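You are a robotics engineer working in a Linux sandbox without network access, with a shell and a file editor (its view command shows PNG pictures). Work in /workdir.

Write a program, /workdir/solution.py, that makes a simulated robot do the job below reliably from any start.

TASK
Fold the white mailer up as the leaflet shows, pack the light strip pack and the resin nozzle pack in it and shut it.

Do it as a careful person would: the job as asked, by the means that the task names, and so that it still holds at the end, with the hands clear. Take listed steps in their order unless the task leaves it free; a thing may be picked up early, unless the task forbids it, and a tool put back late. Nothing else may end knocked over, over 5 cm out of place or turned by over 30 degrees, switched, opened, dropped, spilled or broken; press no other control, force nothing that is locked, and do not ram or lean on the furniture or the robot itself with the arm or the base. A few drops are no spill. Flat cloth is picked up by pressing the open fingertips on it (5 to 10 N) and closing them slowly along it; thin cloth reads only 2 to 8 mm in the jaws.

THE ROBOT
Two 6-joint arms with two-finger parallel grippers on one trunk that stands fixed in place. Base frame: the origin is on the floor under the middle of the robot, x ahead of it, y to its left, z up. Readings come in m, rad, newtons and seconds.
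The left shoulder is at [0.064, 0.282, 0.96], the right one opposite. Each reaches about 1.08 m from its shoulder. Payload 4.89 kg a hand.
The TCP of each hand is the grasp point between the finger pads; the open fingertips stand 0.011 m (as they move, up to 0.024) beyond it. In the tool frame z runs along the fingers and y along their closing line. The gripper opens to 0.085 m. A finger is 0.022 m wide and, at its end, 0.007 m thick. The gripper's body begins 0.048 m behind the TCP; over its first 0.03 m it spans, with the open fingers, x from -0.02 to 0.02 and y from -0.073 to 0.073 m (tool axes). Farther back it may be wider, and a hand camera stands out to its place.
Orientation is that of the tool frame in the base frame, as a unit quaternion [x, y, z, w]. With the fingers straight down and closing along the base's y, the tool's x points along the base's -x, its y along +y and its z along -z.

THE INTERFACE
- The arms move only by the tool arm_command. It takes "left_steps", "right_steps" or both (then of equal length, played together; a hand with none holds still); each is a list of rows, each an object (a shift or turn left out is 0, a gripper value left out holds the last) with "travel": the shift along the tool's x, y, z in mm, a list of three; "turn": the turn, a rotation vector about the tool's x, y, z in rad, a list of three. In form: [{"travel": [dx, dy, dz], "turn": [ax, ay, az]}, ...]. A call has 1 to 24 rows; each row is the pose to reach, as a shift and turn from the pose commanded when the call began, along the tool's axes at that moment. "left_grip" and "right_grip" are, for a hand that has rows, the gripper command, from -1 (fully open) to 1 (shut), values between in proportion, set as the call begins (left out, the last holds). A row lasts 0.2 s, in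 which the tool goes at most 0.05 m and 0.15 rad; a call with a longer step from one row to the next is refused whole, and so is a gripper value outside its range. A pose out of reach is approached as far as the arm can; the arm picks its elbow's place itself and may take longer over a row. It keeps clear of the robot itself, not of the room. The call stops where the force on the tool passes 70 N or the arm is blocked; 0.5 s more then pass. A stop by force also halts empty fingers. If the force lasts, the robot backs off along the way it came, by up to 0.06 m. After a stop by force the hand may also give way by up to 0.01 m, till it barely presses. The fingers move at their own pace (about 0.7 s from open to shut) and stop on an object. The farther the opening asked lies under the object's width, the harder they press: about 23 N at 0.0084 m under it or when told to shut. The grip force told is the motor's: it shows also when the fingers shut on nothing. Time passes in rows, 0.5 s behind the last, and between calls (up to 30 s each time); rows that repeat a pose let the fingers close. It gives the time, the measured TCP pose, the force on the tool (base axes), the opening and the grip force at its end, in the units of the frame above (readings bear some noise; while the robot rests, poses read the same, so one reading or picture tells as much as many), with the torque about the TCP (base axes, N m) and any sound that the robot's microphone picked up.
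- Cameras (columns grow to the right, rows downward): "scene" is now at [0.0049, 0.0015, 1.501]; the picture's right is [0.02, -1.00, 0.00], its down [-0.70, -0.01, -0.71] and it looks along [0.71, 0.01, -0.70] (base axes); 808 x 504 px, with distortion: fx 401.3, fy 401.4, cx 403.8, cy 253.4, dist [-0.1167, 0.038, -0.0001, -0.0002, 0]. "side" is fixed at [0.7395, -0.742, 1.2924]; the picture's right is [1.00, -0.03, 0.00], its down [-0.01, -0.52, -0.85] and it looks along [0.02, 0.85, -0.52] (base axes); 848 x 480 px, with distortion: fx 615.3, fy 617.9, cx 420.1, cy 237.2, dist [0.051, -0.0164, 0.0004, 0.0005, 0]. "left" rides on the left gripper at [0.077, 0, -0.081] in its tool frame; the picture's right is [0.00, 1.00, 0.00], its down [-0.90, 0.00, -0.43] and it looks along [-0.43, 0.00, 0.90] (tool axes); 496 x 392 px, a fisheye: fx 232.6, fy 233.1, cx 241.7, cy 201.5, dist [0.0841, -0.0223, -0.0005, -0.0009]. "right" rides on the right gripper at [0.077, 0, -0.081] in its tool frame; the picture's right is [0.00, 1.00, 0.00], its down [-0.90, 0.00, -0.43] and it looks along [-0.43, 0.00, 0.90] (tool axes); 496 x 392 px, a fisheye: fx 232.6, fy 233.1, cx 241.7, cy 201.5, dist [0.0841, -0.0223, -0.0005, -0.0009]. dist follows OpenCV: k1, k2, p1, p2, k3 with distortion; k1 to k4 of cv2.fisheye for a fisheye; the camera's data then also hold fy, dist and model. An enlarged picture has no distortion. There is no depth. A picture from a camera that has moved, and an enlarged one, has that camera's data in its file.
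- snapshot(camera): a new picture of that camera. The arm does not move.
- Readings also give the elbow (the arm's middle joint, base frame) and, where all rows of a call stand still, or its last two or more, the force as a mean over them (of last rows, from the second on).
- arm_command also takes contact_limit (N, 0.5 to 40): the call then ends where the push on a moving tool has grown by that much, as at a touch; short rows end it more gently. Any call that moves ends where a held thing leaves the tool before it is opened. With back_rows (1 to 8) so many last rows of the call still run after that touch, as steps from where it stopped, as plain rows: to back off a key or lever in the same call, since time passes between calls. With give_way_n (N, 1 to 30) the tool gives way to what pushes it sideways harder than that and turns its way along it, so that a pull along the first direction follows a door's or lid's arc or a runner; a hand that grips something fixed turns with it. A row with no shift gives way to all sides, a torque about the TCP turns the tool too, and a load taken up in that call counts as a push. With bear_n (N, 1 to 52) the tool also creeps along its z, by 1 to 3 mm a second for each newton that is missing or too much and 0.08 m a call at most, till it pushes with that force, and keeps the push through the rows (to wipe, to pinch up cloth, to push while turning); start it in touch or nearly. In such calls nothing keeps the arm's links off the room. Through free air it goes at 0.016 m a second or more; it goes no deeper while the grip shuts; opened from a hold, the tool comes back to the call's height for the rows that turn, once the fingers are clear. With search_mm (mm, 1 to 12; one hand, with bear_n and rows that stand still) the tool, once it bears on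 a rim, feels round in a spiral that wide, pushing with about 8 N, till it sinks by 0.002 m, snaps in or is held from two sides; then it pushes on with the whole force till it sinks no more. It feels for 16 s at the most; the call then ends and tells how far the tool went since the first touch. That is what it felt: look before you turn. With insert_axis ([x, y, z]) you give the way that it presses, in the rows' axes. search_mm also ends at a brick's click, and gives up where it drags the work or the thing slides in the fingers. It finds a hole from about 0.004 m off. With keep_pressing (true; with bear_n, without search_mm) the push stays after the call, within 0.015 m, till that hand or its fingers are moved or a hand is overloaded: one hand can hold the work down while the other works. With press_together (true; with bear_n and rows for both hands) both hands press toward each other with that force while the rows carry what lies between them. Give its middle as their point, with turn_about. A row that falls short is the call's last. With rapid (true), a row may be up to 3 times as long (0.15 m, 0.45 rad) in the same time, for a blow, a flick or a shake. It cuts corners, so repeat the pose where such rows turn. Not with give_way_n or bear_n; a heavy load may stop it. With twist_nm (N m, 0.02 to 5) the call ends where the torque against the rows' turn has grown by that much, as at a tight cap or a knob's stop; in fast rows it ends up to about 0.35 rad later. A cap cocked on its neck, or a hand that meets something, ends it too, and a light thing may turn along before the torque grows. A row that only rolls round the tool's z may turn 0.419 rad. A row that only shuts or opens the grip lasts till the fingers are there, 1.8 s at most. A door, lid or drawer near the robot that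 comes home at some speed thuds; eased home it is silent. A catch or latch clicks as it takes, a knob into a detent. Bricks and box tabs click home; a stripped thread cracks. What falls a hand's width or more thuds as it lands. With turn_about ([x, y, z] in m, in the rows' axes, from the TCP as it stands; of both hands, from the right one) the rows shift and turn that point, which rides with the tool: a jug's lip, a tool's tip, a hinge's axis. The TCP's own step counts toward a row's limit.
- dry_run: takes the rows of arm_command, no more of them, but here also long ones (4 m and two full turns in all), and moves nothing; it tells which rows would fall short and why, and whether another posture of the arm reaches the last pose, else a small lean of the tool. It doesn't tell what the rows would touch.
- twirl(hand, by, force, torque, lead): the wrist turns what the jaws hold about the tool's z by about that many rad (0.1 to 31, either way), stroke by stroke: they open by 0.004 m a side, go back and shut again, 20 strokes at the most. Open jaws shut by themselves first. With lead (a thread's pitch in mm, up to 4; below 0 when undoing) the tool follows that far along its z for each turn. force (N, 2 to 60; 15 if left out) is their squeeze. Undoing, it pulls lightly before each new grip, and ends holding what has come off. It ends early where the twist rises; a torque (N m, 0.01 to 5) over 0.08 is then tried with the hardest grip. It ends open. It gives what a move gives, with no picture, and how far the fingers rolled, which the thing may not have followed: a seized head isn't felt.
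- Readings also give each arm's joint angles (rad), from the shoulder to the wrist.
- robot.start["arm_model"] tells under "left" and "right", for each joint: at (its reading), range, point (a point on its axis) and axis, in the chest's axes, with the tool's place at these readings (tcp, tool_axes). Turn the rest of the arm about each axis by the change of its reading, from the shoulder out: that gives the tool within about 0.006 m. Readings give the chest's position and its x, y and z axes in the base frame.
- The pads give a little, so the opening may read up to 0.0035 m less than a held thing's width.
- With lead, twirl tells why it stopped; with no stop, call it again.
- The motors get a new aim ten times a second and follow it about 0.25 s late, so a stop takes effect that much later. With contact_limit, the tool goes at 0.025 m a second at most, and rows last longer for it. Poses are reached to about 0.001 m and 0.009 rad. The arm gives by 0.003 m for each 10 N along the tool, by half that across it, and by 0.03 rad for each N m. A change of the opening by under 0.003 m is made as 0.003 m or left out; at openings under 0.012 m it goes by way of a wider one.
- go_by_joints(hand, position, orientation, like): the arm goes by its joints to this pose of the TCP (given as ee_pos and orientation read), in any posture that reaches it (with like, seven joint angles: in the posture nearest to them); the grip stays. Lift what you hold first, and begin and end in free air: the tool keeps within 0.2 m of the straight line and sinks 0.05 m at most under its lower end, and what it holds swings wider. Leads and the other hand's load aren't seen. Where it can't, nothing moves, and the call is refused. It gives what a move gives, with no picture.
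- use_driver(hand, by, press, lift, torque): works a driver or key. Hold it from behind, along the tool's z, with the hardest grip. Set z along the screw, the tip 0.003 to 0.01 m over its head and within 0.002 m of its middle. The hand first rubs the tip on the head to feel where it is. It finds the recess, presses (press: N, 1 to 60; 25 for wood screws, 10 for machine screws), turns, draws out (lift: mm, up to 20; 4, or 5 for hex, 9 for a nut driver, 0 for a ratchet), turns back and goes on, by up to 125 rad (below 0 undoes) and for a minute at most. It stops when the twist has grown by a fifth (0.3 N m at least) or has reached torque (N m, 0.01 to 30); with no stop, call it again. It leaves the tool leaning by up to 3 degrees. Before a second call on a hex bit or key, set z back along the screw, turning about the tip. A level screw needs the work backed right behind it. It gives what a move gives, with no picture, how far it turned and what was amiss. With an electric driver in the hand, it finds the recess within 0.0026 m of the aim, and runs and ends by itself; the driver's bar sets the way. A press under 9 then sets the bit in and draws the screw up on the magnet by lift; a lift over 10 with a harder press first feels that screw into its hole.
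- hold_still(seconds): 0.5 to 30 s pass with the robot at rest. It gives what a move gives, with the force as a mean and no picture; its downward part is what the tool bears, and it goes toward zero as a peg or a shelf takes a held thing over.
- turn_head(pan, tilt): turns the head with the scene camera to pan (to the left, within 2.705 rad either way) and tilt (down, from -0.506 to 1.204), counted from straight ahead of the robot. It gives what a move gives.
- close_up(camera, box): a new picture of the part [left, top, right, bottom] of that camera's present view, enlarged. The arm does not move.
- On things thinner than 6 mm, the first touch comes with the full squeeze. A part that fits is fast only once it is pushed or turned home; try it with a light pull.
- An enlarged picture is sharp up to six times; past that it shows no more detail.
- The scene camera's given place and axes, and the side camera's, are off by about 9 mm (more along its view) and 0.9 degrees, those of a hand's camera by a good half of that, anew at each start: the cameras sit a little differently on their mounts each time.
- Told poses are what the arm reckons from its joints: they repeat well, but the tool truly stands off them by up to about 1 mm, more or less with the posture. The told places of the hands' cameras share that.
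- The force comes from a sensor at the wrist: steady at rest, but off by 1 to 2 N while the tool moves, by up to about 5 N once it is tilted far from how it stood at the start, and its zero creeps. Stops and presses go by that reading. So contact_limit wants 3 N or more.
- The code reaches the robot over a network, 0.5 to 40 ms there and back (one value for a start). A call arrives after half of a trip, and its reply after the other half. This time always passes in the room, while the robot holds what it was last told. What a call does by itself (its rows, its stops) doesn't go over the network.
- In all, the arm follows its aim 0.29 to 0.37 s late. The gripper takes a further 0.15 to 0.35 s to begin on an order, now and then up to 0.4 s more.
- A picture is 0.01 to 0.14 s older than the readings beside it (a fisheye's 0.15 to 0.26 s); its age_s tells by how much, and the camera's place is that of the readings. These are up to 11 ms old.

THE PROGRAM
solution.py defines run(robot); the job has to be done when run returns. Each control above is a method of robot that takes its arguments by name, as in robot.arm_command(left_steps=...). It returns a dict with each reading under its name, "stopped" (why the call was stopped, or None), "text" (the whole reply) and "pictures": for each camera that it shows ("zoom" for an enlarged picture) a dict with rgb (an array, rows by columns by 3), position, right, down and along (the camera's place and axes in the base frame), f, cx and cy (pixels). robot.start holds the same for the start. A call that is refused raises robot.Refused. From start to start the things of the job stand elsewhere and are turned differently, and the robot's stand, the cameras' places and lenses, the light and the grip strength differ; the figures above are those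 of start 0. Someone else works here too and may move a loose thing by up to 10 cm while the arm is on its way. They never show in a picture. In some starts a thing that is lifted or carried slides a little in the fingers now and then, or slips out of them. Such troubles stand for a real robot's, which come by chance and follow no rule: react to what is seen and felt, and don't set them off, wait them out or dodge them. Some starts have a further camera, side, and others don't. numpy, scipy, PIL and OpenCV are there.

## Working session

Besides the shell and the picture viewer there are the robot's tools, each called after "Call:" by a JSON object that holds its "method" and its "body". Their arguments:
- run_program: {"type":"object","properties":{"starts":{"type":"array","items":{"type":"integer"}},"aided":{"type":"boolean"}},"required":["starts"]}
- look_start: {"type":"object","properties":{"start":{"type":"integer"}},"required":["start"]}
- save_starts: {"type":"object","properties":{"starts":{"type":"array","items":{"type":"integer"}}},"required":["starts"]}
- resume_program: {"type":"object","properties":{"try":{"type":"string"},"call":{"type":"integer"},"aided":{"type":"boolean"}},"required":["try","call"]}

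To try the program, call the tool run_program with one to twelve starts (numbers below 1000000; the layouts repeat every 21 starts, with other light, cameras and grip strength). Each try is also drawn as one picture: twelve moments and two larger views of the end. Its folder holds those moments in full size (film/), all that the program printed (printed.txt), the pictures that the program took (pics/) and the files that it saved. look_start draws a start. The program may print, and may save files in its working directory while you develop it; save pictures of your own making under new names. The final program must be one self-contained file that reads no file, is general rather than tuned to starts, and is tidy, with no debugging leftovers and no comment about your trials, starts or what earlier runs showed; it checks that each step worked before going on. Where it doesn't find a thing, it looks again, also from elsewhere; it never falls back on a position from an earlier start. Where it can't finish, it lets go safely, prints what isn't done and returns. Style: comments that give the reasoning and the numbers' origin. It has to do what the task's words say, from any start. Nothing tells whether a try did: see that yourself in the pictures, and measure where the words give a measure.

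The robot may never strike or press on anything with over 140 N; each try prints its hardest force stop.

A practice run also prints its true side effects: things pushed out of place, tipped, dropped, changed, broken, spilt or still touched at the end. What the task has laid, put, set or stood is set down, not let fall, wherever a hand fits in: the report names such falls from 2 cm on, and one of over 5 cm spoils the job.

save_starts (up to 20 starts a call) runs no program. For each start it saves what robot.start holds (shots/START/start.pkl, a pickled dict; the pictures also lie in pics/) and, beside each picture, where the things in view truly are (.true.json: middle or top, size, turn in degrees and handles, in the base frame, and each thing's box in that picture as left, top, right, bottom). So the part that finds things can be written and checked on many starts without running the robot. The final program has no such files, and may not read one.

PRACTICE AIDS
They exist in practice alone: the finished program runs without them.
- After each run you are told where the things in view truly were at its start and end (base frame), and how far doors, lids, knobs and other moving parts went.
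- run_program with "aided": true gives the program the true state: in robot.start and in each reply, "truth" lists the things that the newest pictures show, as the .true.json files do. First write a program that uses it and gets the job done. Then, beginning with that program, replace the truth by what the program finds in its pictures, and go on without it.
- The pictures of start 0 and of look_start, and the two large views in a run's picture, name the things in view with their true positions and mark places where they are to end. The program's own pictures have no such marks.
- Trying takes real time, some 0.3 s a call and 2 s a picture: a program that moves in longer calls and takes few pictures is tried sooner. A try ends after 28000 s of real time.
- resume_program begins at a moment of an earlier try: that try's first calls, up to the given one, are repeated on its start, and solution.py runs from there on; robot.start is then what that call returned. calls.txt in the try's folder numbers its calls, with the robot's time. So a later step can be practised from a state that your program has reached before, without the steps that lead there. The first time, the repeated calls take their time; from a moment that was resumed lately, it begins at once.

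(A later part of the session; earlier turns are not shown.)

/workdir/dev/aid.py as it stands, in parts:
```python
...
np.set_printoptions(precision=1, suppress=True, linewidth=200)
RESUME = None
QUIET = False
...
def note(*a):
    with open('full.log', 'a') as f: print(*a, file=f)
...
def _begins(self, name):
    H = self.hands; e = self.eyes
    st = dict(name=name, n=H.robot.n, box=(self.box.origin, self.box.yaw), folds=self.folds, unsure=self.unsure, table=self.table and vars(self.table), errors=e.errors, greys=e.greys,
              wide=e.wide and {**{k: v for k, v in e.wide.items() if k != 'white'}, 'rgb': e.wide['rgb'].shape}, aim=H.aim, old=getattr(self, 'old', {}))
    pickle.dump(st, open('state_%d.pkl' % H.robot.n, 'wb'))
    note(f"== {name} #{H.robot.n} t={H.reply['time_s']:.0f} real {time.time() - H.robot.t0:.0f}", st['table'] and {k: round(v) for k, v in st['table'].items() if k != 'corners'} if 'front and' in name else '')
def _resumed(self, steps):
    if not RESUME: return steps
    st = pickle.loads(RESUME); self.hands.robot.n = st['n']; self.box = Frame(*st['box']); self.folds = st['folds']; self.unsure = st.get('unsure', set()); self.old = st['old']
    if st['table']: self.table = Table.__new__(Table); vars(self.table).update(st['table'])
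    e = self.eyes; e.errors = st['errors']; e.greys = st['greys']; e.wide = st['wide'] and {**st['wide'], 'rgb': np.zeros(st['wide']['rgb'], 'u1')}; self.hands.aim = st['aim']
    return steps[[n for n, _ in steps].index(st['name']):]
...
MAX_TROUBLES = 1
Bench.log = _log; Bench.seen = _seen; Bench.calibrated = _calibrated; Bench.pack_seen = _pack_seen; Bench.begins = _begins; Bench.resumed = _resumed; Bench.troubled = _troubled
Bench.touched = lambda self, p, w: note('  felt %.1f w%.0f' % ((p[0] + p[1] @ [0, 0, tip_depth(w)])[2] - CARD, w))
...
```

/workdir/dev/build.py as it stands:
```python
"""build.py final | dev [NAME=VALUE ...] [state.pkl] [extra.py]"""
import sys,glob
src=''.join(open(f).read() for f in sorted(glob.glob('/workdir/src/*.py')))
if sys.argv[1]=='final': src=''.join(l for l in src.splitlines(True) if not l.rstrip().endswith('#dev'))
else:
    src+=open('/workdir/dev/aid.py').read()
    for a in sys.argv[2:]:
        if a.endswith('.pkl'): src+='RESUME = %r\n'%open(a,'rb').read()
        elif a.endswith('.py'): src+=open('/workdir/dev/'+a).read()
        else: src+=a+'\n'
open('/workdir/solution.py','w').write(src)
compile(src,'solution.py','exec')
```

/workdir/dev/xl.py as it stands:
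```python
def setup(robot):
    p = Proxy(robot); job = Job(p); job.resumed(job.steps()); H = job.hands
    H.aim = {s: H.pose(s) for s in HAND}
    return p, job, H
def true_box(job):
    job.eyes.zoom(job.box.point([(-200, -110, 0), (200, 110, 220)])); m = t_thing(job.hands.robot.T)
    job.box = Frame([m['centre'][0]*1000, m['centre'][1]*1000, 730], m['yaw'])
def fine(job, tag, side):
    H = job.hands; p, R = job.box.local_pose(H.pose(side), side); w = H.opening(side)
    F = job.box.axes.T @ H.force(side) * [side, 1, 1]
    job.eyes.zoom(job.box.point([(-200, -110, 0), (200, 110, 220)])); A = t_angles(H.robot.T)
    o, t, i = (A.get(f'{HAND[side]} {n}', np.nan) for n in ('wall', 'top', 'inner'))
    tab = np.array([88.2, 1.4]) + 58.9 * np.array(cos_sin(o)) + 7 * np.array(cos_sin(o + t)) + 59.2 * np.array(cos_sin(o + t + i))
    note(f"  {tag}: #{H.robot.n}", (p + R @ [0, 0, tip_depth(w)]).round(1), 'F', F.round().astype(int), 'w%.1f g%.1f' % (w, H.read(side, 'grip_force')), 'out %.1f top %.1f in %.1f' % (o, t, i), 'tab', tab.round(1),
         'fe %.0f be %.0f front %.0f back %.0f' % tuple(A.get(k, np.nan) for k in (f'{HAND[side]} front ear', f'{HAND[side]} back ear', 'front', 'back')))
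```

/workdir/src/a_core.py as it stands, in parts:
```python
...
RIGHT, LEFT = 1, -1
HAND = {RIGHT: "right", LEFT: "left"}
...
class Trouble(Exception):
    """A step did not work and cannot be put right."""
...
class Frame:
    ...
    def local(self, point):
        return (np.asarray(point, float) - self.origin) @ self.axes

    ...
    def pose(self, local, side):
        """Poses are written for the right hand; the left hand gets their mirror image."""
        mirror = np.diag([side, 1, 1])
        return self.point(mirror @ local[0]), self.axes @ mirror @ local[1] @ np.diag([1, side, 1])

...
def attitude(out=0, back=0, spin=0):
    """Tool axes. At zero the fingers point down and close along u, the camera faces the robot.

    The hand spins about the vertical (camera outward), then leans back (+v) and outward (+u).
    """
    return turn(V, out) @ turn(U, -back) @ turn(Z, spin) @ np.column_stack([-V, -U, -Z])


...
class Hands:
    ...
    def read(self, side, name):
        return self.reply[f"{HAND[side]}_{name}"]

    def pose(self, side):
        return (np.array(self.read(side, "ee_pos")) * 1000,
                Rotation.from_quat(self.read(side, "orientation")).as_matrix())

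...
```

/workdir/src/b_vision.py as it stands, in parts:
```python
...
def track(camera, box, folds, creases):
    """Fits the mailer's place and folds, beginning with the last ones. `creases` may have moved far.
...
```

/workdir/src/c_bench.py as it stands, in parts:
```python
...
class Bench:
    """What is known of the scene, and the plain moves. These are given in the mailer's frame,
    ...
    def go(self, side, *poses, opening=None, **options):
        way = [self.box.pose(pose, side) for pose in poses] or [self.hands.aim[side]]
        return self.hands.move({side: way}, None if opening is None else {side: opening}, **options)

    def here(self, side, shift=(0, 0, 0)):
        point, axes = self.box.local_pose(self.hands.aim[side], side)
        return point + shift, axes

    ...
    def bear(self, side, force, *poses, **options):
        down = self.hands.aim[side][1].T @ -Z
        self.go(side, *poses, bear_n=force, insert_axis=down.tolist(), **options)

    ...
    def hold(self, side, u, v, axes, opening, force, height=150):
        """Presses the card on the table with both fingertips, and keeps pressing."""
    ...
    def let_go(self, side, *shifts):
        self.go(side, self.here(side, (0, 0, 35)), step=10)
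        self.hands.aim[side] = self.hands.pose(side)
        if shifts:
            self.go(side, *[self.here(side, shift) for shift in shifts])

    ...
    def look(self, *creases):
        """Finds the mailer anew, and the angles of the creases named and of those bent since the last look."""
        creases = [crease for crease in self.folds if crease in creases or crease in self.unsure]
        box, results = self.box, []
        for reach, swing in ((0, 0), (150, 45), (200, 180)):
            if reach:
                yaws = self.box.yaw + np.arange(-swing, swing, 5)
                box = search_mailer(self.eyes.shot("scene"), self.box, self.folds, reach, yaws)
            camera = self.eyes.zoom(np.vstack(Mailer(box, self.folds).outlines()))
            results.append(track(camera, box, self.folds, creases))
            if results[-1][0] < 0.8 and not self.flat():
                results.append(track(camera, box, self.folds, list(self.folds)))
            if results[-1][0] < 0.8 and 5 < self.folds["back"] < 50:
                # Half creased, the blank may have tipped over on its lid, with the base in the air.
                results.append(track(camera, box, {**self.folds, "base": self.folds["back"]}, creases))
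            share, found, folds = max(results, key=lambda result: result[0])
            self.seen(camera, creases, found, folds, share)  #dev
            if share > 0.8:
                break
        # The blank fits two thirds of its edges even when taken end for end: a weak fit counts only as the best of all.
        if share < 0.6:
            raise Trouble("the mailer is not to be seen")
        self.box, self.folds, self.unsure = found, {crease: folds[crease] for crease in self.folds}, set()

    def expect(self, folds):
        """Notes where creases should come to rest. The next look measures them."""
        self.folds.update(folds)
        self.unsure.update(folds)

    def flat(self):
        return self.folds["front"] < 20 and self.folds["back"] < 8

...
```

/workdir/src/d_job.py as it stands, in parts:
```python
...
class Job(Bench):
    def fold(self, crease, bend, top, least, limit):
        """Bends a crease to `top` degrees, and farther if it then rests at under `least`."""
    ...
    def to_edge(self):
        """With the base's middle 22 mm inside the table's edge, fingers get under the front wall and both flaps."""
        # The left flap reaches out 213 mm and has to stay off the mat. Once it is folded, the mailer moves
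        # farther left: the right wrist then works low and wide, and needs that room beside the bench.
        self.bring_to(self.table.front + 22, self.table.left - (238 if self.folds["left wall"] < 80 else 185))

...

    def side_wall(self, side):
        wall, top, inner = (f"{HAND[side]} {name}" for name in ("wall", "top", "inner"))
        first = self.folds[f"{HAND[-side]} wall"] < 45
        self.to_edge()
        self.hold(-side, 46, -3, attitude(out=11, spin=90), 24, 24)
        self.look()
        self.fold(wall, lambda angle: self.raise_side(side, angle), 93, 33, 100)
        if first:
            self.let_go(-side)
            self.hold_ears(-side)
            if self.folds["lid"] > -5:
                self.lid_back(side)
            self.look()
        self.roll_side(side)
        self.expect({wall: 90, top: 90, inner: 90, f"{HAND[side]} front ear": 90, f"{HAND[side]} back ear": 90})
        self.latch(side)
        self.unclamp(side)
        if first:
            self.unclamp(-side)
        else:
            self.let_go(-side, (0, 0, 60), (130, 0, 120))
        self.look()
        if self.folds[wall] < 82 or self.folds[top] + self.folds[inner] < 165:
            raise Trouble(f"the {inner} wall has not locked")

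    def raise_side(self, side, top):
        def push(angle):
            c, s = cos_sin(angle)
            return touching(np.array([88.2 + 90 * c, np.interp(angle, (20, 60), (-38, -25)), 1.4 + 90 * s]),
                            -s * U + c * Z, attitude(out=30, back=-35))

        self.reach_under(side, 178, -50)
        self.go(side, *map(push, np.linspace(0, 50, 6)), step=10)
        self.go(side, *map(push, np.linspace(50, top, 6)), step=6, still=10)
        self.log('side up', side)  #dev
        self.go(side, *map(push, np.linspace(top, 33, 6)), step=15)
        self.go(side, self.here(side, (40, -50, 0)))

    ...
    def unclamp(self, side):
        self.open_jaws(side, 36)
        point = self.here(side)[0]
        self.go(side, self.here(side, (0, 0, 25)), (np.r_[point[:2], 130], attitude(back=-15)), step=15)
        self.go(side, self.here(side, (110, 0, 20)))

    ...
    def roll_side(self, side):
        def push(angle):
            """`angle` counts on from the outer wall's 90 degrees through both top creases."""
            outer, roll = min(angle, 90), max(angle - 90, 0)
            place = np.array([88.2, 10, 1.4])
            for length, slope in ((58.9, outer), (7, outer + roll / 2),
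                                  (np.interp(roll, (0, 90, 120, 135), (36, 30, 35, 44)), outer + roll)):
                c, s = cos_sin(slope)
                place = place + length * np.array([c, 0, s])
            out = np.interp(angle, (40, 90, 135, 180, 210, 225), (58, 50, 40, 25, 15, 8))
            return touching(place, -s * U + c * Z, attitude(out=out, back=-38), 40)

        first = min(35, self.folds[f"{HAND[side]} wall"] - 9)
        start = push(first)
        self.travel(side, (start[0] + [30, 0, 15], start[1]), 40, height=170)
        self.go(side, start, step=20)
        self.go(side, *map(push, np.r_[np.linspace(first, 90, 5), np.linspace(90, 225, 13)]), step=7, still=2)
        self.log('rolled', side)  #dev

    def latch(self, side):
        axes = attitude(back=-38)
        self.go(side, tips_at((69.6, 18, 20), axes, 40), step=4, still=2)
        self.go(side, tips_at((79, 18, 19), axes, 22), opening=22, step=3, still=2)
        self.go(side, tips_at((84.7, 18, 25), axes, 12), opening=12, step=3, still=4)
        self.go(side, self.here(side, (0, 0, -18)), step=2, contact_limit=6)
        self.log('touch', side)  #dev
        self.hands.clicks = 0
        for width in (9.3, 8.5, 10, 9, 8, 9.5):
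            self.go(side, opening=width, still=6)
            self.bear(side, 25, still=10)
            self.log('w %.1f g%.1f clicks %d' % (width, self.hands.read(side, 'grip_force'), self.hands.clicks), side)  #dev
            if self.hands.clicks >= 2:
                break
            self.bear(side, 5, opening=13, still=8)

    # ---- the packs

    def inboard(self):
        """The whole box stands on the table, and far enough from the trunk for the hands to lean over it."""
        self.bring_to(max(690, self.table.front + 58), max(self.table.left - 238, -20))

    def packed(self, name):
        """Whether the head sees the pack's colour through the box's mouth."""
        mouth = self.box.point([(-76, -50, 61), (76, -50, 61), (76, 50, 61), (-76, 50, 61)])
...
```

```bash
cd /workdir && cat runs/049_start17/full.log; cat runs/049_start17/calls.log | cut -c1-420 | tail -22
```

```text
  start: #184 [83.9 19.2 15.5] F [-1 -1  2] w12.0 g0.6 out 90.5 top 54.1 in 122.0 tab [78.5  5.3] fe 90 be 90 front 92 back 92
  bear 25: #187 [84.2 18.5 12.6] F [-2 -2 22] w15.2 g0.0 out 89.6 top 70.0 in 105.5 tab [77.   3.8] fe 90 be 90 front 91 back 92
  w 10.5: #189 [84.  18.4 12.4] F [-2 -2 26] w12.7 g6.7 out 89.8 top 69.7 in 106.8 tab [78.   3.7] fe 90 be 90 front 91 back 92
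  w 9.5: #191 [84.6 18.4 12.3] F [-1 -2 26] w11.6 g8.5 out 89.8 top 69.6 in 108.3 tab [79.5  3.6] fe 90 be 90 front 91 back 92
  w 8.5: #193 [84.7 18.5 12.3] F [-1 -2 26] w11.2 g7.8 out 89.8 top 69.6 in 108.5 tab [79.7  3.6] fe 90 be 90 front 91 back 92
  bear 35: #196 [84.4 18.7 11.7] F [ 0  1 31] w14.4 g0.4 out 89.7 top 69.9 in 106.7 tab [78.1  3.7] fe 90 be 90 front 91 back 91
  w 10.5: #198 [83.8 19.  11.9] F [ 1  3 34] w12.3 g5.5 out 89.8 top 69.9 in 106.9 tab [78.3  3.6] fe 90 be 90 front 91 back 91
  w 9.5: #200 [83.9 18.9 11.9] F [-1  2 33] w12.0 g12.2 out 89.8 top 69.9 in 107.3 tab [78.7  3.6] fe 90 be 90 front 91 back 91
  w 8.5: #202 [84.1 18.9 11.9] F [-1  2 33] w12.0 g10.4 out 89.8 top 69.8 in 107.6 tab [79.   3.6] fe 90 be 90 front 91 back 91
  bear 45: #205 [84.6 18.4 11.1] F [ 0  2 39] w14.1 g0.1 out 89.7 top 70.1 in 106.7 tab [78.3  3.6] fe 90 be 90 front 91 back 91
  w 10.5: #207 [84.1 18.4 11.1] F [ 0  2 46] w12.3 g6.1 out 89.7 top 70.1 in 107.0 tab [78.6  3.6] fe 90 be 90 front 91 back 91
  w 9.5: #209 [84.2 18.2 10.9] F [ 1  2 47] w12.0 g12.2 out 89.8 top 70.0 in 107.5 tab [79.   3.6] fe 90 be 90 front 91 back 91
  w 8.5: #211 [84.3 18.  10.9] F [ 1  1 46] w11.6 g11.2 out 89.8 top 69.9 in 107.9 tab [79.4  3.6] fe 90 be 90 front 91 back 91
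#185 t=451.8 [-1] n=5 {-1: 14} {} e=[[-0.1, 0.5, -0.1]] F=[[0.0, -1.0, 32.0], [1.0, -3.0, 2.0]] | 
#186 t=455.1 [-1] n=13 {} {'bear_n': 25} e=[[-0.4, 0.4, 0.0]] F=[[1.0, -0.0, 31.0], [-2.0, -2.0, 22.0]] | 
#188 t=457.9 [-1] n=9 {-1: 10.5} {} e=[[-0.5, 0.2, -0.1]] F=[[1.0, -0.0, 31.0], [-2.0, -2.0, 26.0]] | 
#190 t=460.8 [-1] n=9 {-1: 9.5} {} e=[[-0.4, 0.6, -0.2]] F=[[1.0, -0.0, 31.0], [-2.0, -1.0, 26.0]] | 
#192 t=463.3 [-1] n=9 {-1: 8.5} {} e=[[-0.3, 0.7, -0.2]] F=[[1.0, -0.0, 31.0], [-2.0, -1.0, 26.0]] | 
#194 t=466.6 [-1] n=5 {-1: 14} {} e=[[-0.1, 1.1, 0.3]] F=[[0.0, -0.0, 31.0], [-0.0, 0.0, 3.0]] | 
#195 t=469.8 [-1] n=13 {} {'bear_n': 35} e=[[0.1, 0.4, 0.0]] F=[[2.0, -0.0, 31.0], [1.0, 0.0, 31.0]] | 
#197 t=472.3 [-1] n=9 {-1: 10.5} {} e=[[0.2, 0.0, 0.2]] F=[[2.0, -0.0, 31.0], [3.0, 0.0, 34.0]] | 
#199 t=475.0 [-1] n=9 {-1: 9.5} {} e=[[0.1, 0.1, 0.2]] F=[[2.0, -0.0, 31.0], [2.0, -1.0, 33.0]] | 
#201 t=477.4 [-1] n=9 {-1: 8.5} {} e=[[0.1, 0.2, 0.2]] F=[[1.0, -0.0, 31.0], [2.0, -1.0, 33.0]] | 
#203 t=480.6 [-1] n=5 {-1: 14} {} e=[[0.0, 1.3, 0.6]] F=[[0.0, -1.0, 31.0], [-0.0, 0.0, 2.0]] | 
#204 t=483.8 [-1] n=13 {} {'bear_n': 45} e=[[-0.1, 0.8, 0.0]] F=[[2.0, -0.0, 30.0], [2.0, 0.0, 39.0]] | 
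#206 t=486.3 [-1] n=9 {-1: 10.5} {} e=[[-0.1, 0.5, 0.0]] F=[[2.0, -0.0, 30.0], [2.0, -1.0, 46.0]] | 
#208 t=489.0 [-1] n=9 {-1: 9.5} {} e=[[-0.3, 0.5, -0.1]] F=[[2.0, -0.0, 30.0], [2.0, 0.0, 47.0]] | 
#210 t=491.4 [-1] n=9 {-1: 8.5} {} e=[[-0.5, 0.6, -0.1]] F=[[2.0, -1.0, 31.0], [1.0, 1.0, 46.0]] | 
#212 t=494.2 [-1] n=5 {-1: 36} {} e=[[0.0, 0.0, 0.0]] F=[[-0.0, -2.0, 33.0], [1.0, -0.0, 2.0]] | left hand out of reach, approached as far as the arm can: row 1 (row 1: the arm can't take that pose from this posture; short by 0.0 m and 0.052 rad)
```

```bash
cd /workdir && cat > dev/x4.py <<'EOF'
def run(robot):
    p, job, H = setup(robot); side = LEFT
    true_box(job); fine(job, 'start', side)
    top = job.here(side)
    for w in (9.3, 8.5, 7.5, 5):
        job.go(side, top, opening=14, still=4)
        job.go(side, opening=w, still=8); fine(job, 'w %.1f' % w, side)
        for force in (15, 30, 45):
            job.bear(side, force, still=12); fine(job, 'bear %d' % force, side)
            if H.clicks: break
        if H.clicks: break
        job.bear(side, 3, still=12)
    fine(job, 'end', side)
EOF
python3 dev/build.py dev runs/048_start17/state_182.pkl xl.py x4.py
```

```text
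(no output)
```

Call:
{"method": "resume_program", "body": {"try": "048_start17", "call": 221, "aided": true}}

```text
start 17: the program ran to its end; ended at 521 s after 43 calls; force stops 0; side effects: mailer is still touched; mailer right front ear is still touched; mailer right back ear is still touched; mailer right side is still touched; mailer left side is still touched; mailer left roll is still touched; picture: runs/050_start17/film.png
truly, at the start (base frame, m): white mailer middle [0.707, 0.073, 0.732], turned -97.0 degrees; light strip pack middle [0.676, -0.297, 0.738], turned 178.0 degrees; white mailer inside top [0.711, 0.072, 0.733], turned -97.0 degrees; resin nozzle pack middle [0.865, -0.172, 0.738], turned 127.0 degrees; white mailer left front ear middle [0.638, 0.19, 0.732], turned to -0.0 degrees (shut 90.0, open 0.0); white mailer front wall middle [0.624, 0.082, 0.732], turned to -0.0 degrees (shut 90.0, open 0.0); white mailer left outer wall middle [0.72, 0.19, 0.732], turned to 0.9 degrees (shut 90.0, open 0.0); white mailer right front ear middle [0.613, -0.026, 0.732], turned to 0.0 degrees (shut 90.0, open 0.0); white mailer left wall top middle [0.724, 0.223, 0.732], turned to 0.1 degrees (shut 90.0, open 0.0); white mailer left inner wall middle [0.728, 0.255, 0.733], turned to 0.1 degrees (shut 90.0, open 0.0); white mailer right inner wall middle [0.686, -0.109, 0.732], turned to 0.0 degrees (shut 90.0, open 0.0); white mailer right outer wall middle [0.693, -0.044, 0.732], turned to 0.0 degrees (shut 90.0, open 0.0); white mailer left back ear middle [0.801, 0.171, 0.731], turned to 0.0 degrees (shut 90.0, open 0.0); white mailer back wall middle [0.79, 0.063, 0.731], turned to 0.0 degrees (shut 90.0, open 0.0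); white mailer right wall top middle [0.69, -0.077, 0.732], turned to -0.0 degrees (shut 90.0, open 0.0)
truly, at the end (base frame, m): white mailer middle [0.62, 0.051, 0.731], turned -94.0 degrees; light strip pack middle [0.676, -0.297, 0.738], turned 178.0 degrees; white mailer inside top [0.624, 0.051, 0.733], turned -94.0 degrees; resin nozzle pack middle [0.864, -0.229, 0.738], turned 180.0 degrees; white mailer left outer wall middle [0.626, 0.139, 0.761], turned to 90.0 degrees (shut 90.0, open 0.0); white mailer left inner wall middle [0.625, 0.133, 0.764], turned to 111.6 degrees (shut 90.0, open 0.0); white mailer right front ear middle [0.586, -0.032, 0.759], turned to 90.2 degrees (shut 90.0, open 0.0); white mailer left wall top middle [0.626, 0.136, 0.792], turned to 68.4 degrees (shut 90.0, open 0.0); white mailer left front ear middle [0.596, 0.138, 0.759], turned to 89.6 degrees (shut 90.0, open 0.0); white mailer right back ear middle [0.645, -0.035, 0.759], turned to 90.2 degrees (shut 90.0, open 0.0); white mailer right outer wall middle [0.613, -0.067, 0.732], turned to 0.0 degrees (shut 90.0, open 0.0); white mailer right wall top middle [0.611, -0.1, 0.732], turned to -0.1 degrees (shut 90.0, open 0.0); white mailer front wall middle [0.567, 0.054, 0.761], turned to 91.4 degrees (shut 90.0, open 0.0); white mailer back wall middle [0.673, 0.048, 0.761], turned to 91.4 degrees (shut 90.0, open 0.0); white mailer left lid wing middle [0.689, 0.146, 0.843], turned to -1.4 degrees (shut 90.0, open 0.0); white mailer right inner wall middle [0.609, -0.132, 0.732], turned to 0.1 degrees (shut 90.0, open 0.0)
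truly, parts that move: white mailer left front ear turns from 90 (shut) to 0 (open) degrees: -0 at the start, -0 to 90.1 on the way, 89.6 at the end; white mailer front wall turns from 90 (shut) to 0 (open) degrees: -0 at the start, -0 to 91.5 on the way, 91.4 at the end; white mailer left outer wall turns from 90 (shut) to 0 (open) degrees: 0.9 at the start, 0.9 to 90.5 on the way, 90 at the end; white mailer right front ear turns from 90 (shut) to 0 (open) degrees: 0 at the start, 0 to 90.2 on the way, 90.2 at the end; white mailer left wall top turns from 90 (shut) to 0 (open) degrees: 0.1 at the start, 0.1 to 70.8 on the way, 68.4 at the end; white mailer left inner wall turns from 90 (shut) to 0 (open) degrees: 0.1 at the start, 0.1 to 122 on the way, 111.6 at the end; white mailer right inner wall turns from 90 (shut) to 0 (open) degrees: 0 at the start, 0 to 0.1 on the way, 0.1 at the end; white mailer right outer wall turns from 90 (shut) to 0 (open) degrees: 0 at the start, 0 to 0.3 on the way, 0 at the end
```

```bash
cd /workdir && cat runs/050_start17/full.log
```

```text
  start: #184 [83.9 19.2 15.5] F [-1 -1  2] w12.0 g0.6 out 90.5 top 54.1 in 122.0 tab [78.5  5.3] fe 90 be nan front 92 back 92
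  w 9.3: #187 [84.8 19.4 15.3] F [0 0 2] w10.8 g4.5 out 90.5 top 56.3 in 121.5 tab [80.1  5. ] fe 90 be nan front 92 back 92
  bear 15: #189 [84.9 19.3 14.3] F [ 0  1 14] w10.1 g3.4 out 90.4 top 58.9 in 119.7 tab [80.7  4.7] fe 90 be nan front 92 back 92
  bear 30: #191 [84.6 18.8 12.5] F [ 1 -2 28] w10.1 g3.4 out 89.9 top 69.2 in 110.0 tab [80.8  3.6] fe 90 be nan front 91 back 92
  bear 45: #193 [84.6 18.6 11.9] F [ 2 -2 44] w10.4 g4.3 out 89.8 top 70.8 in 108.2 tab [80.6  3.4] fe 90 be nan front 91 back 91
  w 8.5: #197 [85.1 19.1 15.1] F [2 1 1] w9.1 g4.6 out 90.1 top 66.8 in 113.1 tab [81.7  3.8] fe 90 be nan front 91 back 92
  bear 15: #199 [85.1 19.2 13.6] F [ 1  1 14] w9.1 g4.7 out 90.1 top 67.4 in 112.5 tab [81.6  3.8] fe 90 be nan front 91 back 91
  bear 30: #201 [85.1 19.  12.7] F [ 2 -2 29] w9.1 g4.6 out 90.0 top 69.0 in 111.0 tab [81.7  3.6] fe 90 be nan front 91 back 91
  bear 45: #203 [84.8 18.8 11.9] F [ 3 -1 44] w9.7 g5.3 out 89.9 top 70.4 in 109.6 tab [81.6  3.5] fe 90 be nan front 91 back 91
  w 7.5: #207 [85.2 19.1 14.6] F [0 1 1] w9.1 g16.6 out 90.2 top 65.8 in 114.1 tab [81.7  3.9] fe 90 be nan front 91 back 91
  bear 15: #209 [85.2 19.  14.2] F [ 1  1 14] w9.1 g16.9 out 90.2 top 66.1 in 113.8 tab [81.7  3.9] fe 90 be nan front 91 back 91
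  bear 30: #211 [85.  18.9 13.8] F [ 2 -1 29] w9.1 g16.7 out 90.0 top 68.4 in 111.6 tab [81.7  3.7] fe 90 be nan front 91 back 91
  bear 45: #213 [85.  19.  13.3] F [ 3 -2 44] w9.1 g16.6 out 89.9 top 69.9 in 110.2 tab [81.7  3.5] fe 90 be nan front 91 back 91
  w 5.0: #217 [85.  18.3 14.6] F [0 2 1] w9.1 g25.2 out 90.2 top 65.6 in 114.3 tab [81.7  4. ] fe 90 be nan front 91 back 91
  bear 15: #219 [85.  18.3 14.5] F [ 0  2 14] w9.1 g25.1 out 90.2 top 65.7 in 114.2 tab [81.7  4. ] fe 90 be nan front 91 back 91
  bear 30: #221 [84.9 18.4 14.2] F [ 2  0 29] w9.1 g25.0 out 90.1 top 67.8 in 112.2 tab [81.7  3.7] fe 90 be nan front 91 back 91
  bear 45: #223 [85.2 18.6 13.8] F [ 3 -1 43] w9.1 g25.3 out 90.0 top 69.4 in 110.7 tab [81.8  3.6] fe 90 be nan front 91 back 91
  end: #225 [85.1 18.3 13.8] F [0 3 7] w9.1 g25.0 out 90.0 top 68.4 in 111.6 tab [81.7  3.7] fe 90 be nan front 91 back 91
```

```bash
cd /workdir && cat > dev/x4.py <<'EOF'
def run(robot):
    p, job, H = setup(robot); side = LEFT
    true_box(job); fine(job, 'start', side)
    top = job.here(side)
    # A: light clamp, press, open, press harder
    job.go(side, opening=9.0, still=8); fine(job, 'w 9', side)
    job.bear(side, 35, still=12); fine(job, 'bear 35', side)
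    if not H.clicks:
        job.bear(side, 35, opening=13, still=12); fine(job, 'open bear 35', side)
    if not H.clicks:
        job.bear(side, 50, still=12); fine(job, 'open bear 50', side)
    for force in (22, 32):
        if H.clicks: break
        job.go(side, top, opening=14, still=4)
        job.bear(side, force, still=12); fine(job, 'bear %d' % force, side)
        for w in (8.5, 7, 5, 0):
            job.go(side, opening=w, still=8); fine(job, 'w %.1f' % w, side)
            if H.clicks: break
    fine(job, 'end', side)
EOF
python3 dev/build.py dev runs/048_start17/state_182.pkl xl.py x4.py
```

```text
(no output)
```

Call:
{"method": "resume_program", "body": {"try": "048_start17", "call": 221, "aided": true}}

```text
start 17: the program ran to its end; ended at 498 s after 33 calls; force stops 0; side effects: mailer is still touched; mailer right front ear is still touched; mailer right back ear is still touched; mailer right side is still touched; mailer left side is still touched; mailer left roll is still touched; picture: runs/051_start17/film.png
truly, at the start (base frame, m): white mailer middle [0.707, 0.073, 0.732], turned -97.0 degrees; light strip pack middle [0.676, -0.297, 0.738], turned 178.0 degrees; white mailer inside top [0.711, 0.072, 0.733], turned -97.0 degrees; resin nozzle pack middle [0.865, -0.172, 0.738], turned 127.0 degrees; white mailer left front ear middle [0.638, 0.19, 0.732], turned to -0.0 degrees (shut 90.0, open 0.0); white mailer front wall middle [0.624, 0.082, 0.732], turned to -0.0 degrees (shut 90.0, open 0.0); white mailer left outer wall middle [0.72, 0.19, 0.732], turned to 0.9 degrees (shut 90.0, open 0.0); white mailer right front ear middle [0.613, -0.026, 0.732], turned to 0.0 degrees (shut 90.0, open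 0.0); white mailer left wall top middle [0.724, 0.223, 0.732], turned to 0.1 degrees (shut 90.0, open 0.0); white mailer left inner wall middle [0.728, 0.255, 0.733], turned to 0.1 degrees (shut 90.0, open 0.0); white mailer right inner wall middle [0.686, -0.109, 0.732], turned to 0.0 degrees (shut 90.0, open 0.0); white mailer right outer wall middle [0.693, -0.044, 0.732], turned to 0.0 degrees (shut 90.0, open 0.0); white mailer left back ear middle [0.801, 0.171, 0.731], turned to 0.0 degrees (shut 90.0, open 0.0); white mailer back wall middle [0.79, 0.063, 0.731], turned to 0.0 degrees (shut 90.0, open 0.0); white mailer right wall top middle [0.69, -0.077, 0.732], turned to -0.0 degrees (shut 90.0, open 0.0)
truly, at the end (base frame, m): white mailer middle [0.621, 0.051, 0.731], turned -94.0 degrees; light strip pack middle [0.676, -0.297, 0.738], turned 178.0 degrees; white mailer inside top [0.625, 0.051, 0.733], turned -94.0 degrees; resin nozzle pack middle [0.864, -0.229, 0.738], turned 180.0 degrees; white mailer left outer wall middle [0.627, 0.139, 0.761], turned to 89.9 degrees (shut 90.0, open 0.0); white mailer left inner wall middle [0.627, 0.133, 0.764], turned to 110.3 degrees (shut 90.0, open 0.0); white mailer right front ear middle [0.586, -0.032, 0.759], turned to 90.2 degrees (shut 90.0, open 0.0); white mailer left wall top middle [0.627, 0.136, 0.792], turned to 69.8 degrees (shut 90.0, open 0.0); white mailer left front ear middle [0.597, 0.138, 0.759], turned to 89.5 degrees (shut 90.0, open 0.0); white mailer right back ear middle [0.645, -0.036, 0.759], turned to 90.3 degrees (shut 90.0, open 0.0); white mailer right outer wall middle [0.613, -0.067, 0.732], turned to 0.0 degrees (shut 90.0, open 0.0); white mailer right wall top middle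 [0.611, -0.1, 0.732], turned to -0.1 degrees (shut 90.0, open 0.0); white mailer front wall middle [0.568, 0.055, 0.761], turned to 91.4 degrees (shut 90.0, open 0.0); white mailer back wall middle [0.674, 0.047, 0.761], turned to 91.4 degrees (shut 90.0, open 0.0); white mailer left lid wing middle [0.69, 0.145, 0.843], turned to -1.4 degrees (shut 90.0, open 0.0); white mailer right inner wall middle [0.609, -0.132, 0.732], turned to 0.1 degrees (shut 90.0, open 0.0)
truly, parts that move: white mailer left front ear turns from 90 (shut) to 0 (open) degrees: -0 at the start, -0 to 90.1 on the way, 89.5 at the end; white mailer front wall turns from 90 (shut) to 0 (open) degrees: -0 at the start, -0 to 91.5 on the way, 91.4 at the end; white mailer left outer wall turns from 90 (shut) to 0 (open) degrees: 0.9 at the start, 0.9 to 90.5 on the way, 89.9 at the end; white mailer right front ear turns from 90 (shut) to 0 (open) degrees: 0 at the start, 0 to 90.2 on the way, 90.2 at the end; white mailer left wall top turns from 90 (shut) to 0 (open) degrees: 0.1 at the start, 0.1 to 69.8 on the way, 69.8 at the end; white mailer left inner wall turns from 90 (shut) to 0 (open) degrees: 0.1 at the start, 0.1 to 122 on the way, 110.3 at the end; white mailer right inner wall turns from 90 (shut) to 0 (open) degrees: 0 at the start, 0 to 0.1 on the way, 0.1 at the end; white mailer right outer wall turns from 90 (shut) to 0 (open) degrees: 0 at the start, 0 to 0.3 on the way, 0 at the end
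```

```bash
cd /workdir && cat runs/051_start17/full.log
```

```text
  start: #184 [83.9 19.2 15.5] F [-1 -1  2] w12.0 g0.6 out 90.5 top 54.1 in 121.9 tab [78.4  5.3] fe 90 be nan front 92 back 92
  w 9: #186 [84.7 19.  15.3] F [-2  2  2] w10.4 g4.9 out 90.5 top 56.6 in 121.6 tab [80.5  4.9] fe 90 be nan front 92 back 92
  bear 35: #188 [85.1 18.4 12.5] F [ 1 -2 31] w9.7 g3.7 out 90.0 top 69.2 in 110.4 tab [81.2  3.6] fe 90 be nan front 91 back 92
  open bear 35: #190 [84.5 18.  11.8] F [ 1 -2 35] w13.7 g0.1 out 89.9 top 69.4 in 109.4 tab [80.4  3.6] fe 90 be nan front 92 back 92
  open bear 50: #192 [84.1 17.7 11.1] F [ 1 -3 49] w13.7 g0.1 out 89.8 top 69.6 in 109.2 tab [80.4  3.6] fe 90 be nan front 92 back 92
  bear 22: #195 [84.3 18.8 12.4] F [ 1  0 24] w13.7 g0.2 out 89.9 top 69.4 in 109.3 tab [80.3  3.6] fe 90 be nan front 92 back 92
  w 8.5: #197 [85.2 18.6 12.2] F [ 1 -1 22] w9.1 g13.9 out 90.0 top 69.5 in 110.5 tab [81.6  3.6] fe 90 be nan front 91 back 91
  w 7.0: #199 [85.1 18.7 12.2] F [ 2  0 22] w9.1 g13.6 out 90.0 top 69.4 in 110.6 tab [81.6  3.6] fe 90 be nan front 91 back 91
  w 5.0: #201 [85.2 18.7 12.1] F [ 0  0 22] w9.1 g17.7 out 90.0 top 69.2 in 110.8 tab [81.7  3.6] fe 90 be nan front 91 back 91
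  w 0.0: #203 [85.2 18.8 12.1] F [ 0  0 22] w9.1 g36.7 out 90.0 top 68.9 in 111.1 tab [81.7  3.6] fe 90 be nan front 91 back 91
  bear 32: #206 [84.6 18.8 11.8] F [ 3  0 31] w14.1 g0.0 out 89.8 top 69.8 in 107.3 tab [78.6  3.6] fe 90 be nan front 91 back 91
  w 8.5: #208 [84.  18.7 11.9] F [ 2 -1 31] w11.6 g9.3 out 89.8 top 69.8 in 107.9 tab [79.3  3.6] fe 90 be nan front 91 back 91
  w 7.0: #210 [84.4 18.7 11.9] F [ 2 -1 31] w10.8 g15.2 out 89.9 top 69.5 in 109.2 tab [80.3  3.6] fe 90 be nan front 91 back 91
  w 5.0: #212 [85.1 18.9 11.8] F [ 2 -1 31] w9.1 g17.6 out 89.9 top 69.8 in 110.3 tab [81.7  3.5] fe 90 be nan front 91 back 91
  w 0.0: #214 [85.1 19.  11.8] F [ 2 -1 31] w9.1 g17.4 out 89.9 top 69.8 in 110.3 tab [81.7  3.5] fe 90 be nan front 91 back 91
  end: #215 [85.1 19.  11.8] F [ 2 -1 31] w9.1 g17.4 out 89.9 top 69.8 in 110.3 tab [81.7  3.5] fe 90 be nan front 91 back 91
```

```bash
cd /workdir && cat > dev/x4.py <<'EOF'
def run(robot):
    p, job, H = setup(robot); side = LEFT
    true_box(job); fine(job, 'start', side)
    top = job.here(side)
    job.go(side, opening=9.0, still=8); fine(job, 'w 9', side)
    job.bear(side, 22, still=12, keep_pressing=True); fine(job, 'bear 22', side)
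    for k in range(7):
        job.go(RIGHT, job.here(RIGHT, (0, 0, 3 if k < 3 else 1.5)), still=4); note('R', job.box.local(H.pose(RIGHT)[0]).round(1), H.force(RIGHT).round()); fine(job, 'holder up', side)
        if H.clicks: break
    if not H.clicks:
        job.unclamp(RIGHT); fine(job, 'holder off', side)
    if not H.clicks:
        job.bear(side, 35, still=12); fine(job, 'bear 35', side)
    fine(job, 'end', side)
EOF
python3 dev/build.py dev runs/048_start17/state_182.pkl xl.py x4.py; sed -i 's/fe %.0f be %.0f front %.0f back %.0f/fe %.0f be %.0f front %.1f back %.1f/' dev/xl.py; python3 dev/build.py dev runs/048_start17/state_182.pkl xl.py x4.py
```

```text
(no output)
```

Call:
{"method": "resume_program", "body": {"try": "048_start17", "call": 221, "aided": true}}

```text
start 17: the program ran to its end; ended at 466 s after 19 calls; force stops 0; side effects: mailer is still touched; mailer right front ear is still touched; mailer right back ear is still touched; mailer right side is still touched; mailer left side is still touched; mailer left roll is still touched; picture: runs/052_start17/film.png
truly, at the start (base frame, m): white mailer middle [0.707, 0.073, 0.732], turned -97.0 degrees; light strip pack middle [0.676, -0.297, 0.738], turned 178.0 degrees; white mailer inside top [0.711, 0.072, 0.733], turned -97.0 degrees; resin nozzle pack middle [0.865, -0.172, 0.738], turned 127.0 degrees; white mailer left front ear middle [0.638, 0.19, 0.732], turned to -0.0 degrees (shut 90.0, open 0.0); white mailer front wall middle [0.624, 0.082, 0.732], turned to -0.0 degrees (shut 90.0, open 0.0); white mailer left outer wall middle [0.72, 0.19, 0.732], turned to 0.9 degrees (shut 90.0, open 0.0); white mailer right front ear middle [0.613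, -0.026, 0.732], turned to 0.0 degrees (shut 90.0, open 0.0); white mailer left wall top middle [0.724, 0.223, 0.732], turned to 0.1 degrees (shut 90.0, open 0.0); white mailer left inner wall middle [0.728, 0.255, 0.733], turned to 0.1 degrees (shut 90.0, open 0.0); white mailer right inner wall middle [0.686, -0.109, 0.732], turned to 0.0 degrees (shut 90.0, open 0.0); white mailer right outer wall middle [0.693, -0.044, 0.732], turned to 0.0 degrees (shut 90.0, open 0.0); white mailer left back ear middle [0.801, 0.171, 0.731], turned to 0.0 degrees (shut 90.0, open 0.0); white mailer back wall middle [0.79, 0.063, 0.731], turned to 0.0 degrees (shut 90.0, open 0.0); white mailer right wall top middle [0.69, -0.077, 0.732], turned to -0.0 degrees (shut 90.0, open 0.0)
truly, at the end (base frame, m): white mailer middle [0.62, 0.051, 0.731], turned -94.0 degrees; light strip pack middle [0.676, -0.297, 0.738], turned 178.0 degrees; white mailer inside top [0.624, 0.051, 0.733], turned -94.0 degrees; resin nozzle pack middle [0.864, -0.229, 0.738], turned 180.0 degrees; white mailer left outer wall middle [0.627, 0.139, 0.761], turned to 89.7 degrees (shut 90.0, open 0.0); white mailer left inner wall middle [0.626, 0.133, 0.763], turned to 99.7 degrees (shut 90.0, open 0.0); white mailer right front ear middle [0.585, -0.032, 0.759], turned to 89.6 degrees (shut 90.0, open 0.0); white mailer left wall top middle [0.627, 0.136, 0.791], turned to 80.6 degrees (shut 90.0, open 0.0); white mailer left front ear middle [0.597, 0.138, 0.759], turned to 89.5 degrees (shut 90.0, open 0.0); white mailer right back ear middle [0.644, -0.036, 0.759], turned to 89.7 degrees (shut 90.0, open 0.0); white mailer right outer wall middle [0.612, -0.067, 0.732], turned to 0.1 degrees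 (shut 90.0, open 0.0); white mailer right wall top middle [0.61, -0.1, 0.732], turned to -0.1 degrees (shut 90.0, open 0.0); white mailer back wall middle [0.674, 0.047, 0.761], turned to 91.2 degrees (shut 90.0, open 0.0); white mailer front wall middle [0.567, 0.055, 0.761], turned to 91.1 degrees (shut 90.0, open 0.0); white mailer left lid wing middle [0.69, 0.145, 0.842], turned to -1.4 degrees (shut 90.0, open 0.0); white mailer right inner wall middle [0.607, -0.132, 0.732], turned to 0.1 degrees (shut 90.0, open 0.0)
truly, parts that move: white mailer left front ear turns from 90 (shut) to 0 (open) degrees: -0 at the start, -0 to 90.1 on the way, 89.5 at the end; white mailer front wall turns from 90 (shut) to 0 (open) degrees: -0 at the start, -0 to 91.5 on the way, 91.1 at the end; white mailer left outer wall turns from 90 (shut) to 0 (open) degrees: 0.9 at the start, 0.9 to 90.5 on the way, 89.7 at the end; white mailer right front ear turns from 90 (shut) to 0 (open) degrees: 0 at the start, 0 to 90.2 on the way, 89.6 at the end; white mailer left wall top turns from 90 (shut) to 0 (open) degrees: 0.1 at the start, 0.1 to 80.6 on the way, 80.6 at the end; white mailer left inner wall turns from 90 (shut) to 0 (open) degrees: 0.1 at the start, 0.1 to 122 on the way, 99.7 at the end; white mailer right inner wall turns from 90 (shut) to 0 (open) degrees: 0 at the start, 0 to 0.1 on the way, 0.1 at the end; white mailer right outer wall turns from 90 (shut) to 0 (open) degrees: 0 at the start, 0 to 0.3 on the way, 0.1 at the end
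```

```bash
cd /workdir && cat runs/052_start17/full.log
```

```text
  start: #184 [83.9 19.2 15.5] F [-1 -1  2] w12.0 g0.6 out 90.5 top 54.1 in 122.0 tab [78.5  5.3] fe 90 be nan front 91.5 back 91.5
  w 9: #186 [84.7 19.  15.3] F [-2  2  2] w10.4 g4.9 out 90.5 top 56.6 in 121.6 tab [80.5  4.9] fe 90 be nan front 91.5 back 91.5
  bear 22: #188 [85.1 18.7 13.8] F [ 0 -2 20] w9.7 g3.1 out 90.4 top 60.7 in 118.6 tab [81.4  4.5] fe 90 be nan front 91.5 back 91.5
R [85.3 -5.3 28.2] [ 1. -1. 26.]
  holder up: #190 [85.2 18.8 13.3] F [ 0 -2 21] w9.7 g3.4 out 90.1 top 66.9 in 112.7 tab [81.3  3.8] fe 90 be nan front 91.4 back 91.5
R [85.3 -5.3 28.2] [ 2. -0. 19.]
  holder up: #192 [85.1 18.8 13.3] F [ 0 -2 21] w9.7 g3.6 out 90.0 top 68.1 in 111.6 tab [81.4  3.7] fe 90 be nan front 91.4 back 91.5
R [85.3 -5.2 28.3] [ 3.  1. 13.]
  holder up: #194 [85.1 18.9 13.3] F [ 0 -2 21] w9.7 g3.6 out 90.0 top 68.5 in 111.2 tab [81.4  3.7] fe 90 be nan front 91.4 back 91.4
R [85.4 -5.4 28.3] [3. 1. 9.]
  holder up: #196 [85.1 19.  13.2] F [ 0 -2 21] w9.7 g3.6 out 90.0 top 68.7 in 111.0 tab [81.4  3.6] fe 90 be nan front 91.3 back 91.4
R [85.5 -5.7 28.4] [3. 2. 6.]
  holder up: #198 [85.  19.1 13.1] F [ 0 -2 21] w9.7 g3.1 out 90.0 top 69.3 in 110.6 tab [81.5  3.6] fe 90 be nan front 91.3 back 91.4
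    #199 ['heard: click, click']
R [85.8 -6.  28.5] [1. 2. 3.]
  holder up: #200 [84.7 19.3 11.9] F [ 0 -1 20] w9.7 g2.8 out 89.7 top 80.6 in 99.8 tab [81.7  2.3] fe 90 be nan front 91.1 back 91.2
  end: #201 [84.7 19.3 11.9] F [ 0 -1 20] w9.7 g2.8 out 89.7 top 80.6 in 99.7 tab [81.6  2.3] fe 90 be nan front 91.1 back 91.2
```

```bash
cd /workdir
python3 - <<'EOF'
import re
p='/workdir/dev/aid.py'; s=open(p).read()
s=s.replace("RESUME = None","RESUME = []")
s=s.replace("    st = pickle.loads(RESUME); self.hands","    st = min(map(pickle.loads, RESUME), key=lambda st: sum(np.linalg.norm(st['aim'][s][0] - self.hands.pose(s)[0]) for s in HAND) + abs(st.get('time', self.hands.reply['time_s']) - self.hands.reply['time_s']))\n    self.hands")
s=s.replace("st = dict(name=name,","st = dict(name=name, time=H.reply['time_s'],")
s=s.replace("Bench.log = _log;", open('/workdir/dev/xl.py').read()+"Bench.fine = fine\nBench.log = _log;")
open(p,'w').write(s)
p='/workdir/dev/build.py'; s=open(p).read()
s=s.replace("'RESUME = %r\\n'","'RESUME.append(%r)\\n'")
open(p,'w').write(s)

p='/workdir/src/d_job.py'; s=open(p).read()
a=s.index("    def side_wall(self, side):"); b=s.index("    def raise_side(")
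s=s[:a]+'''    def side_wall(self, side):
        wall, top, inner = (f"{HAND[side]} {name}" for name in ("wall", "top", "inner"))
        self.to_edge()
        self.hold(-side, 46, -3, attitude(out=11, spin=90), 24, 24)
        self.look()
        self.fold(wall, lambda angle: self.raise_side(side, angle), 93, 33, 100)
        self.roll_side(side)
        self.expect({wall: 90, top: 90, inner: 90, f"{HAND[side]} front ear": 90, f"{HAND[side]} back ear": 90,
                     "front": 87, "back": 86})
        self.latch(side)
        self.unclamp(side)
        self.let_go(-side, (0, 0, 60), (130, 0, 120))
        self.look()
        if self.folds[wall] < 82 or self.folds[top] + self.folds[inner] < 165:
            raise Trouble(f"the {inner} wall has not locked")

'''+s[b:]
a=s.index("        self.log('touch', side)"); b=s.index("    # ---- the packs")
s=s[:a]+'''        self.fine('touch', side)  #dev
        self.hands.clicks = 0
        for force, width in ((25, 9), (32, 8), (40, 9)):
            self.go(side, opening=width, still=6)
            self.bear(side, force, still=14)
            self.fine('bear', side)  #dev
            if self.hands.clicks < 2:
                self.go(side, opening=5, still=6)
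                self.fine('squeeze', side)  #dev
            if self.hands.clicks >= 2:
                break
            self.bear(side, 5, opening=13, still=8)

'''+s[b:]
s=s.replace("self.log('rolled', side)","self.fine('rolled', side)")
open(p,'w').write(s)

p='/workdir/src/c_bench.py'; s=open(p).read()
s=s.replace('''            if results[-1][0] < 0.8 and not self.flat():
                results.append(track(camera, box, self.folds, list(self.folds)))
''','''            if results[-1][0] < 0.8 and not self.flat():
                results.append(track(camera, box, self.folds, ["front", "back", "lid", *creases]))
''')
open(p,'w').write(s)
EOF
cat > dev/xfix.py <<'EOF'
_res0 = Bench.resumed
def _res1(self, steps):
    steps = _res0(self, steps)
    for k in ('right wing', 'left wing'):
        if 'wall' in steps[0][0]: self.folds[k] = 0.0
    return steps
Bench.resumed = _res1
EOF
python3 dev/build.py dev runs/048_start17/state_182.pkl runs/048_start12/state_217.pkl xfix.py MAX_TROUBLES=0
```

```text
(no output)
```

Call:
{"method": "resume_program", "body": {"try": "048_start17", "call": 182, "aided": true}}

```text
start 17: the program ran to its end; ended at 467 s after 52 calls; force stops 0; side effects: none; picture: runs/053_start17/film.png
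truly, at the start (base frame, m): white mailer middle [0.707, 0.073, 0.732], turned -97.0 degrees; light strip pack middle [0.676, -0.297, 0.738], turned 178.0 degrees; white mailer inside top [0.711, 0.072, 0.733], turned -97.0 degrees; resin nozzle pack middle [0.865, -0.172, 0.738], turned 127.0 degrees; white mailer left front ear middle [0.638, 0.19, 0.732], turned to -0.0 degrees (shut 90.0, open 0.0); white mailer front wall middle [0.624, 0.082, 0.732], turned to -0.0 degrees (shut 90.0, open 0.0); white mailer left outer wall middle [0.72, 0.19, 0.732], turned to 0.9 degrees (shut 90.0, open 0.0); white mailer right front ear middle [0.613, -0.026, 0.732], turned to 0.0 degrees (shut 90.0, open 0.0); white mailer left wall top middle [0.724, 0.223, 0.732], turned to 0.1 degrees (shut 90.0, open 0.0); white mailer left inner wall middle [0.728, 0.255, 0.733], turned to 0.1 degrees (shut 90.0, open 0.0); white mailer right inner wall middle [0.686, -0.109, 0.732], turned to 0.0 degrees (shut 90.0, open 0.0); white mailer right outer wall middle [0.693, -0.044, 0.732], turned to 0.0 degrees (shut 90.0, open 0.0); white mailer left back ear middle [0.801, 0.171, 0.731], turned to 0.0 degrees (shut 90.0, open 0.0); white mailer back wall middle [0.79, 0.063, 0.731], turned to 0.0 degrees (shut 90.0, open 0.0); white mailer right wall top middle [0.69, -0.077, 0.732], turned to -0.0 degrees (shut 90.0, open 0.0)
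truly, at the end (base frame, m): white mailer middle [0.62, 0.049, 0.731], turned -93.0 degrees; light strip pack middle [0.676, -0.297, 0.738], turned 178.0 degrees; white mailer inside top [0.624, 0.049, 0.733], turned -93.0 degrees; resin nozzle pack middle [0.864, -0.229, 0.738], turned 180.0 degrees; white mailer left lid wing middle [0.685, 0.145, 0.843], turned to 0.1 degrees (shut 90.0, open 0.0); white mailer right lid wing middle [0.676, -0.052, 0.843], turned to 0.0 degrees (shut 90.0, open 0.0); white mailer left wall top middle [0.624, 0.134, 0.79], turned to 92.0 degrees (shut 90.0, open 0.0); white mailer left outer wall middle [0.624, 0.138, 0.761], turned to 89.5 degrees (shut 90.0, open 0.0); white mailer left inner wall middle [0.624, 0.131, 0.761], turned to 87.3 degrees (shut 90.0, open 0.0); white mailer left back ear middle [0.656, 0.133, 0.761], turned to 89.4 degrees (shut 90.0, open 0.0); white mailer left front ear middle [0.593, 0.136, 0.76], turned to 89.4 degrees (shut 90.0, open 0.0); white mailer right inner wall middle [0.611, -0.134, 0.732], turned to 0.1 degrees (shut 90.0, open 0.0); white mailer right front ear middle [0.584, -0.036, 0.76], turned to 85.0 degrees (shut 90.0, open 0.0); white mailer right wall top middle [0.613, -0.101, 0.732], turned to -0.1 degrees (shut 90.0, open 0.0); white mailer right back ear middle [0.647, -0.039, 0.761], turned to 85.9 degrees (shut 90.0, open 0.0); white mailer right outer wall middle [0.614, -0.069, 0.732], turned to 0.4 degrees (shut 90.0, open 0.0)
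truly, parts that move: white mailer left front ear turns from 90 (shut) to 0 (open) degrees: -0 at the start, -19.6 to 146.3 on the way, 89.4 at the end; white mailer front wall turns from 90 (shut) to 0 (open) degrees: -0 at the start, -0 to 143.4 on the way, 88 at the end; white mailer left outer wall turns from 90 (shut) to 0 (open) degrees: 0.9 at the start, -0 to 91.9 on the way, 89.5 at the end; white mailer right front ear turns from 90 (shut) to 0 (open) degrees: 0 at the start, -19.6 to 145.2 on the way, 85 at the end; white mailer left wall top turns from 90 (shut) to 0 (open) degrees: 0.1 at the start, -0.2 to 93.4 on the way, 92 at the end; white mailer left inner wall turns from 90 (shut) to 0 (open) degrees: 0.1 at the start, -0 to 118 on the way, 87.3 at the end; white mailer right inner wall turns from 90 (shut) to 0 (open) degrees: 0 at the start, 0 to 0.1 on the way, 0.1 at the end; white mailer right outer wall turns from 90 (shut) to 0 (open) degrees: 0 at the start, 0 to 0.8 on the way, 0.4 at the end
While trying to fold and lock the left wall: the left inner wall has not locked.
```

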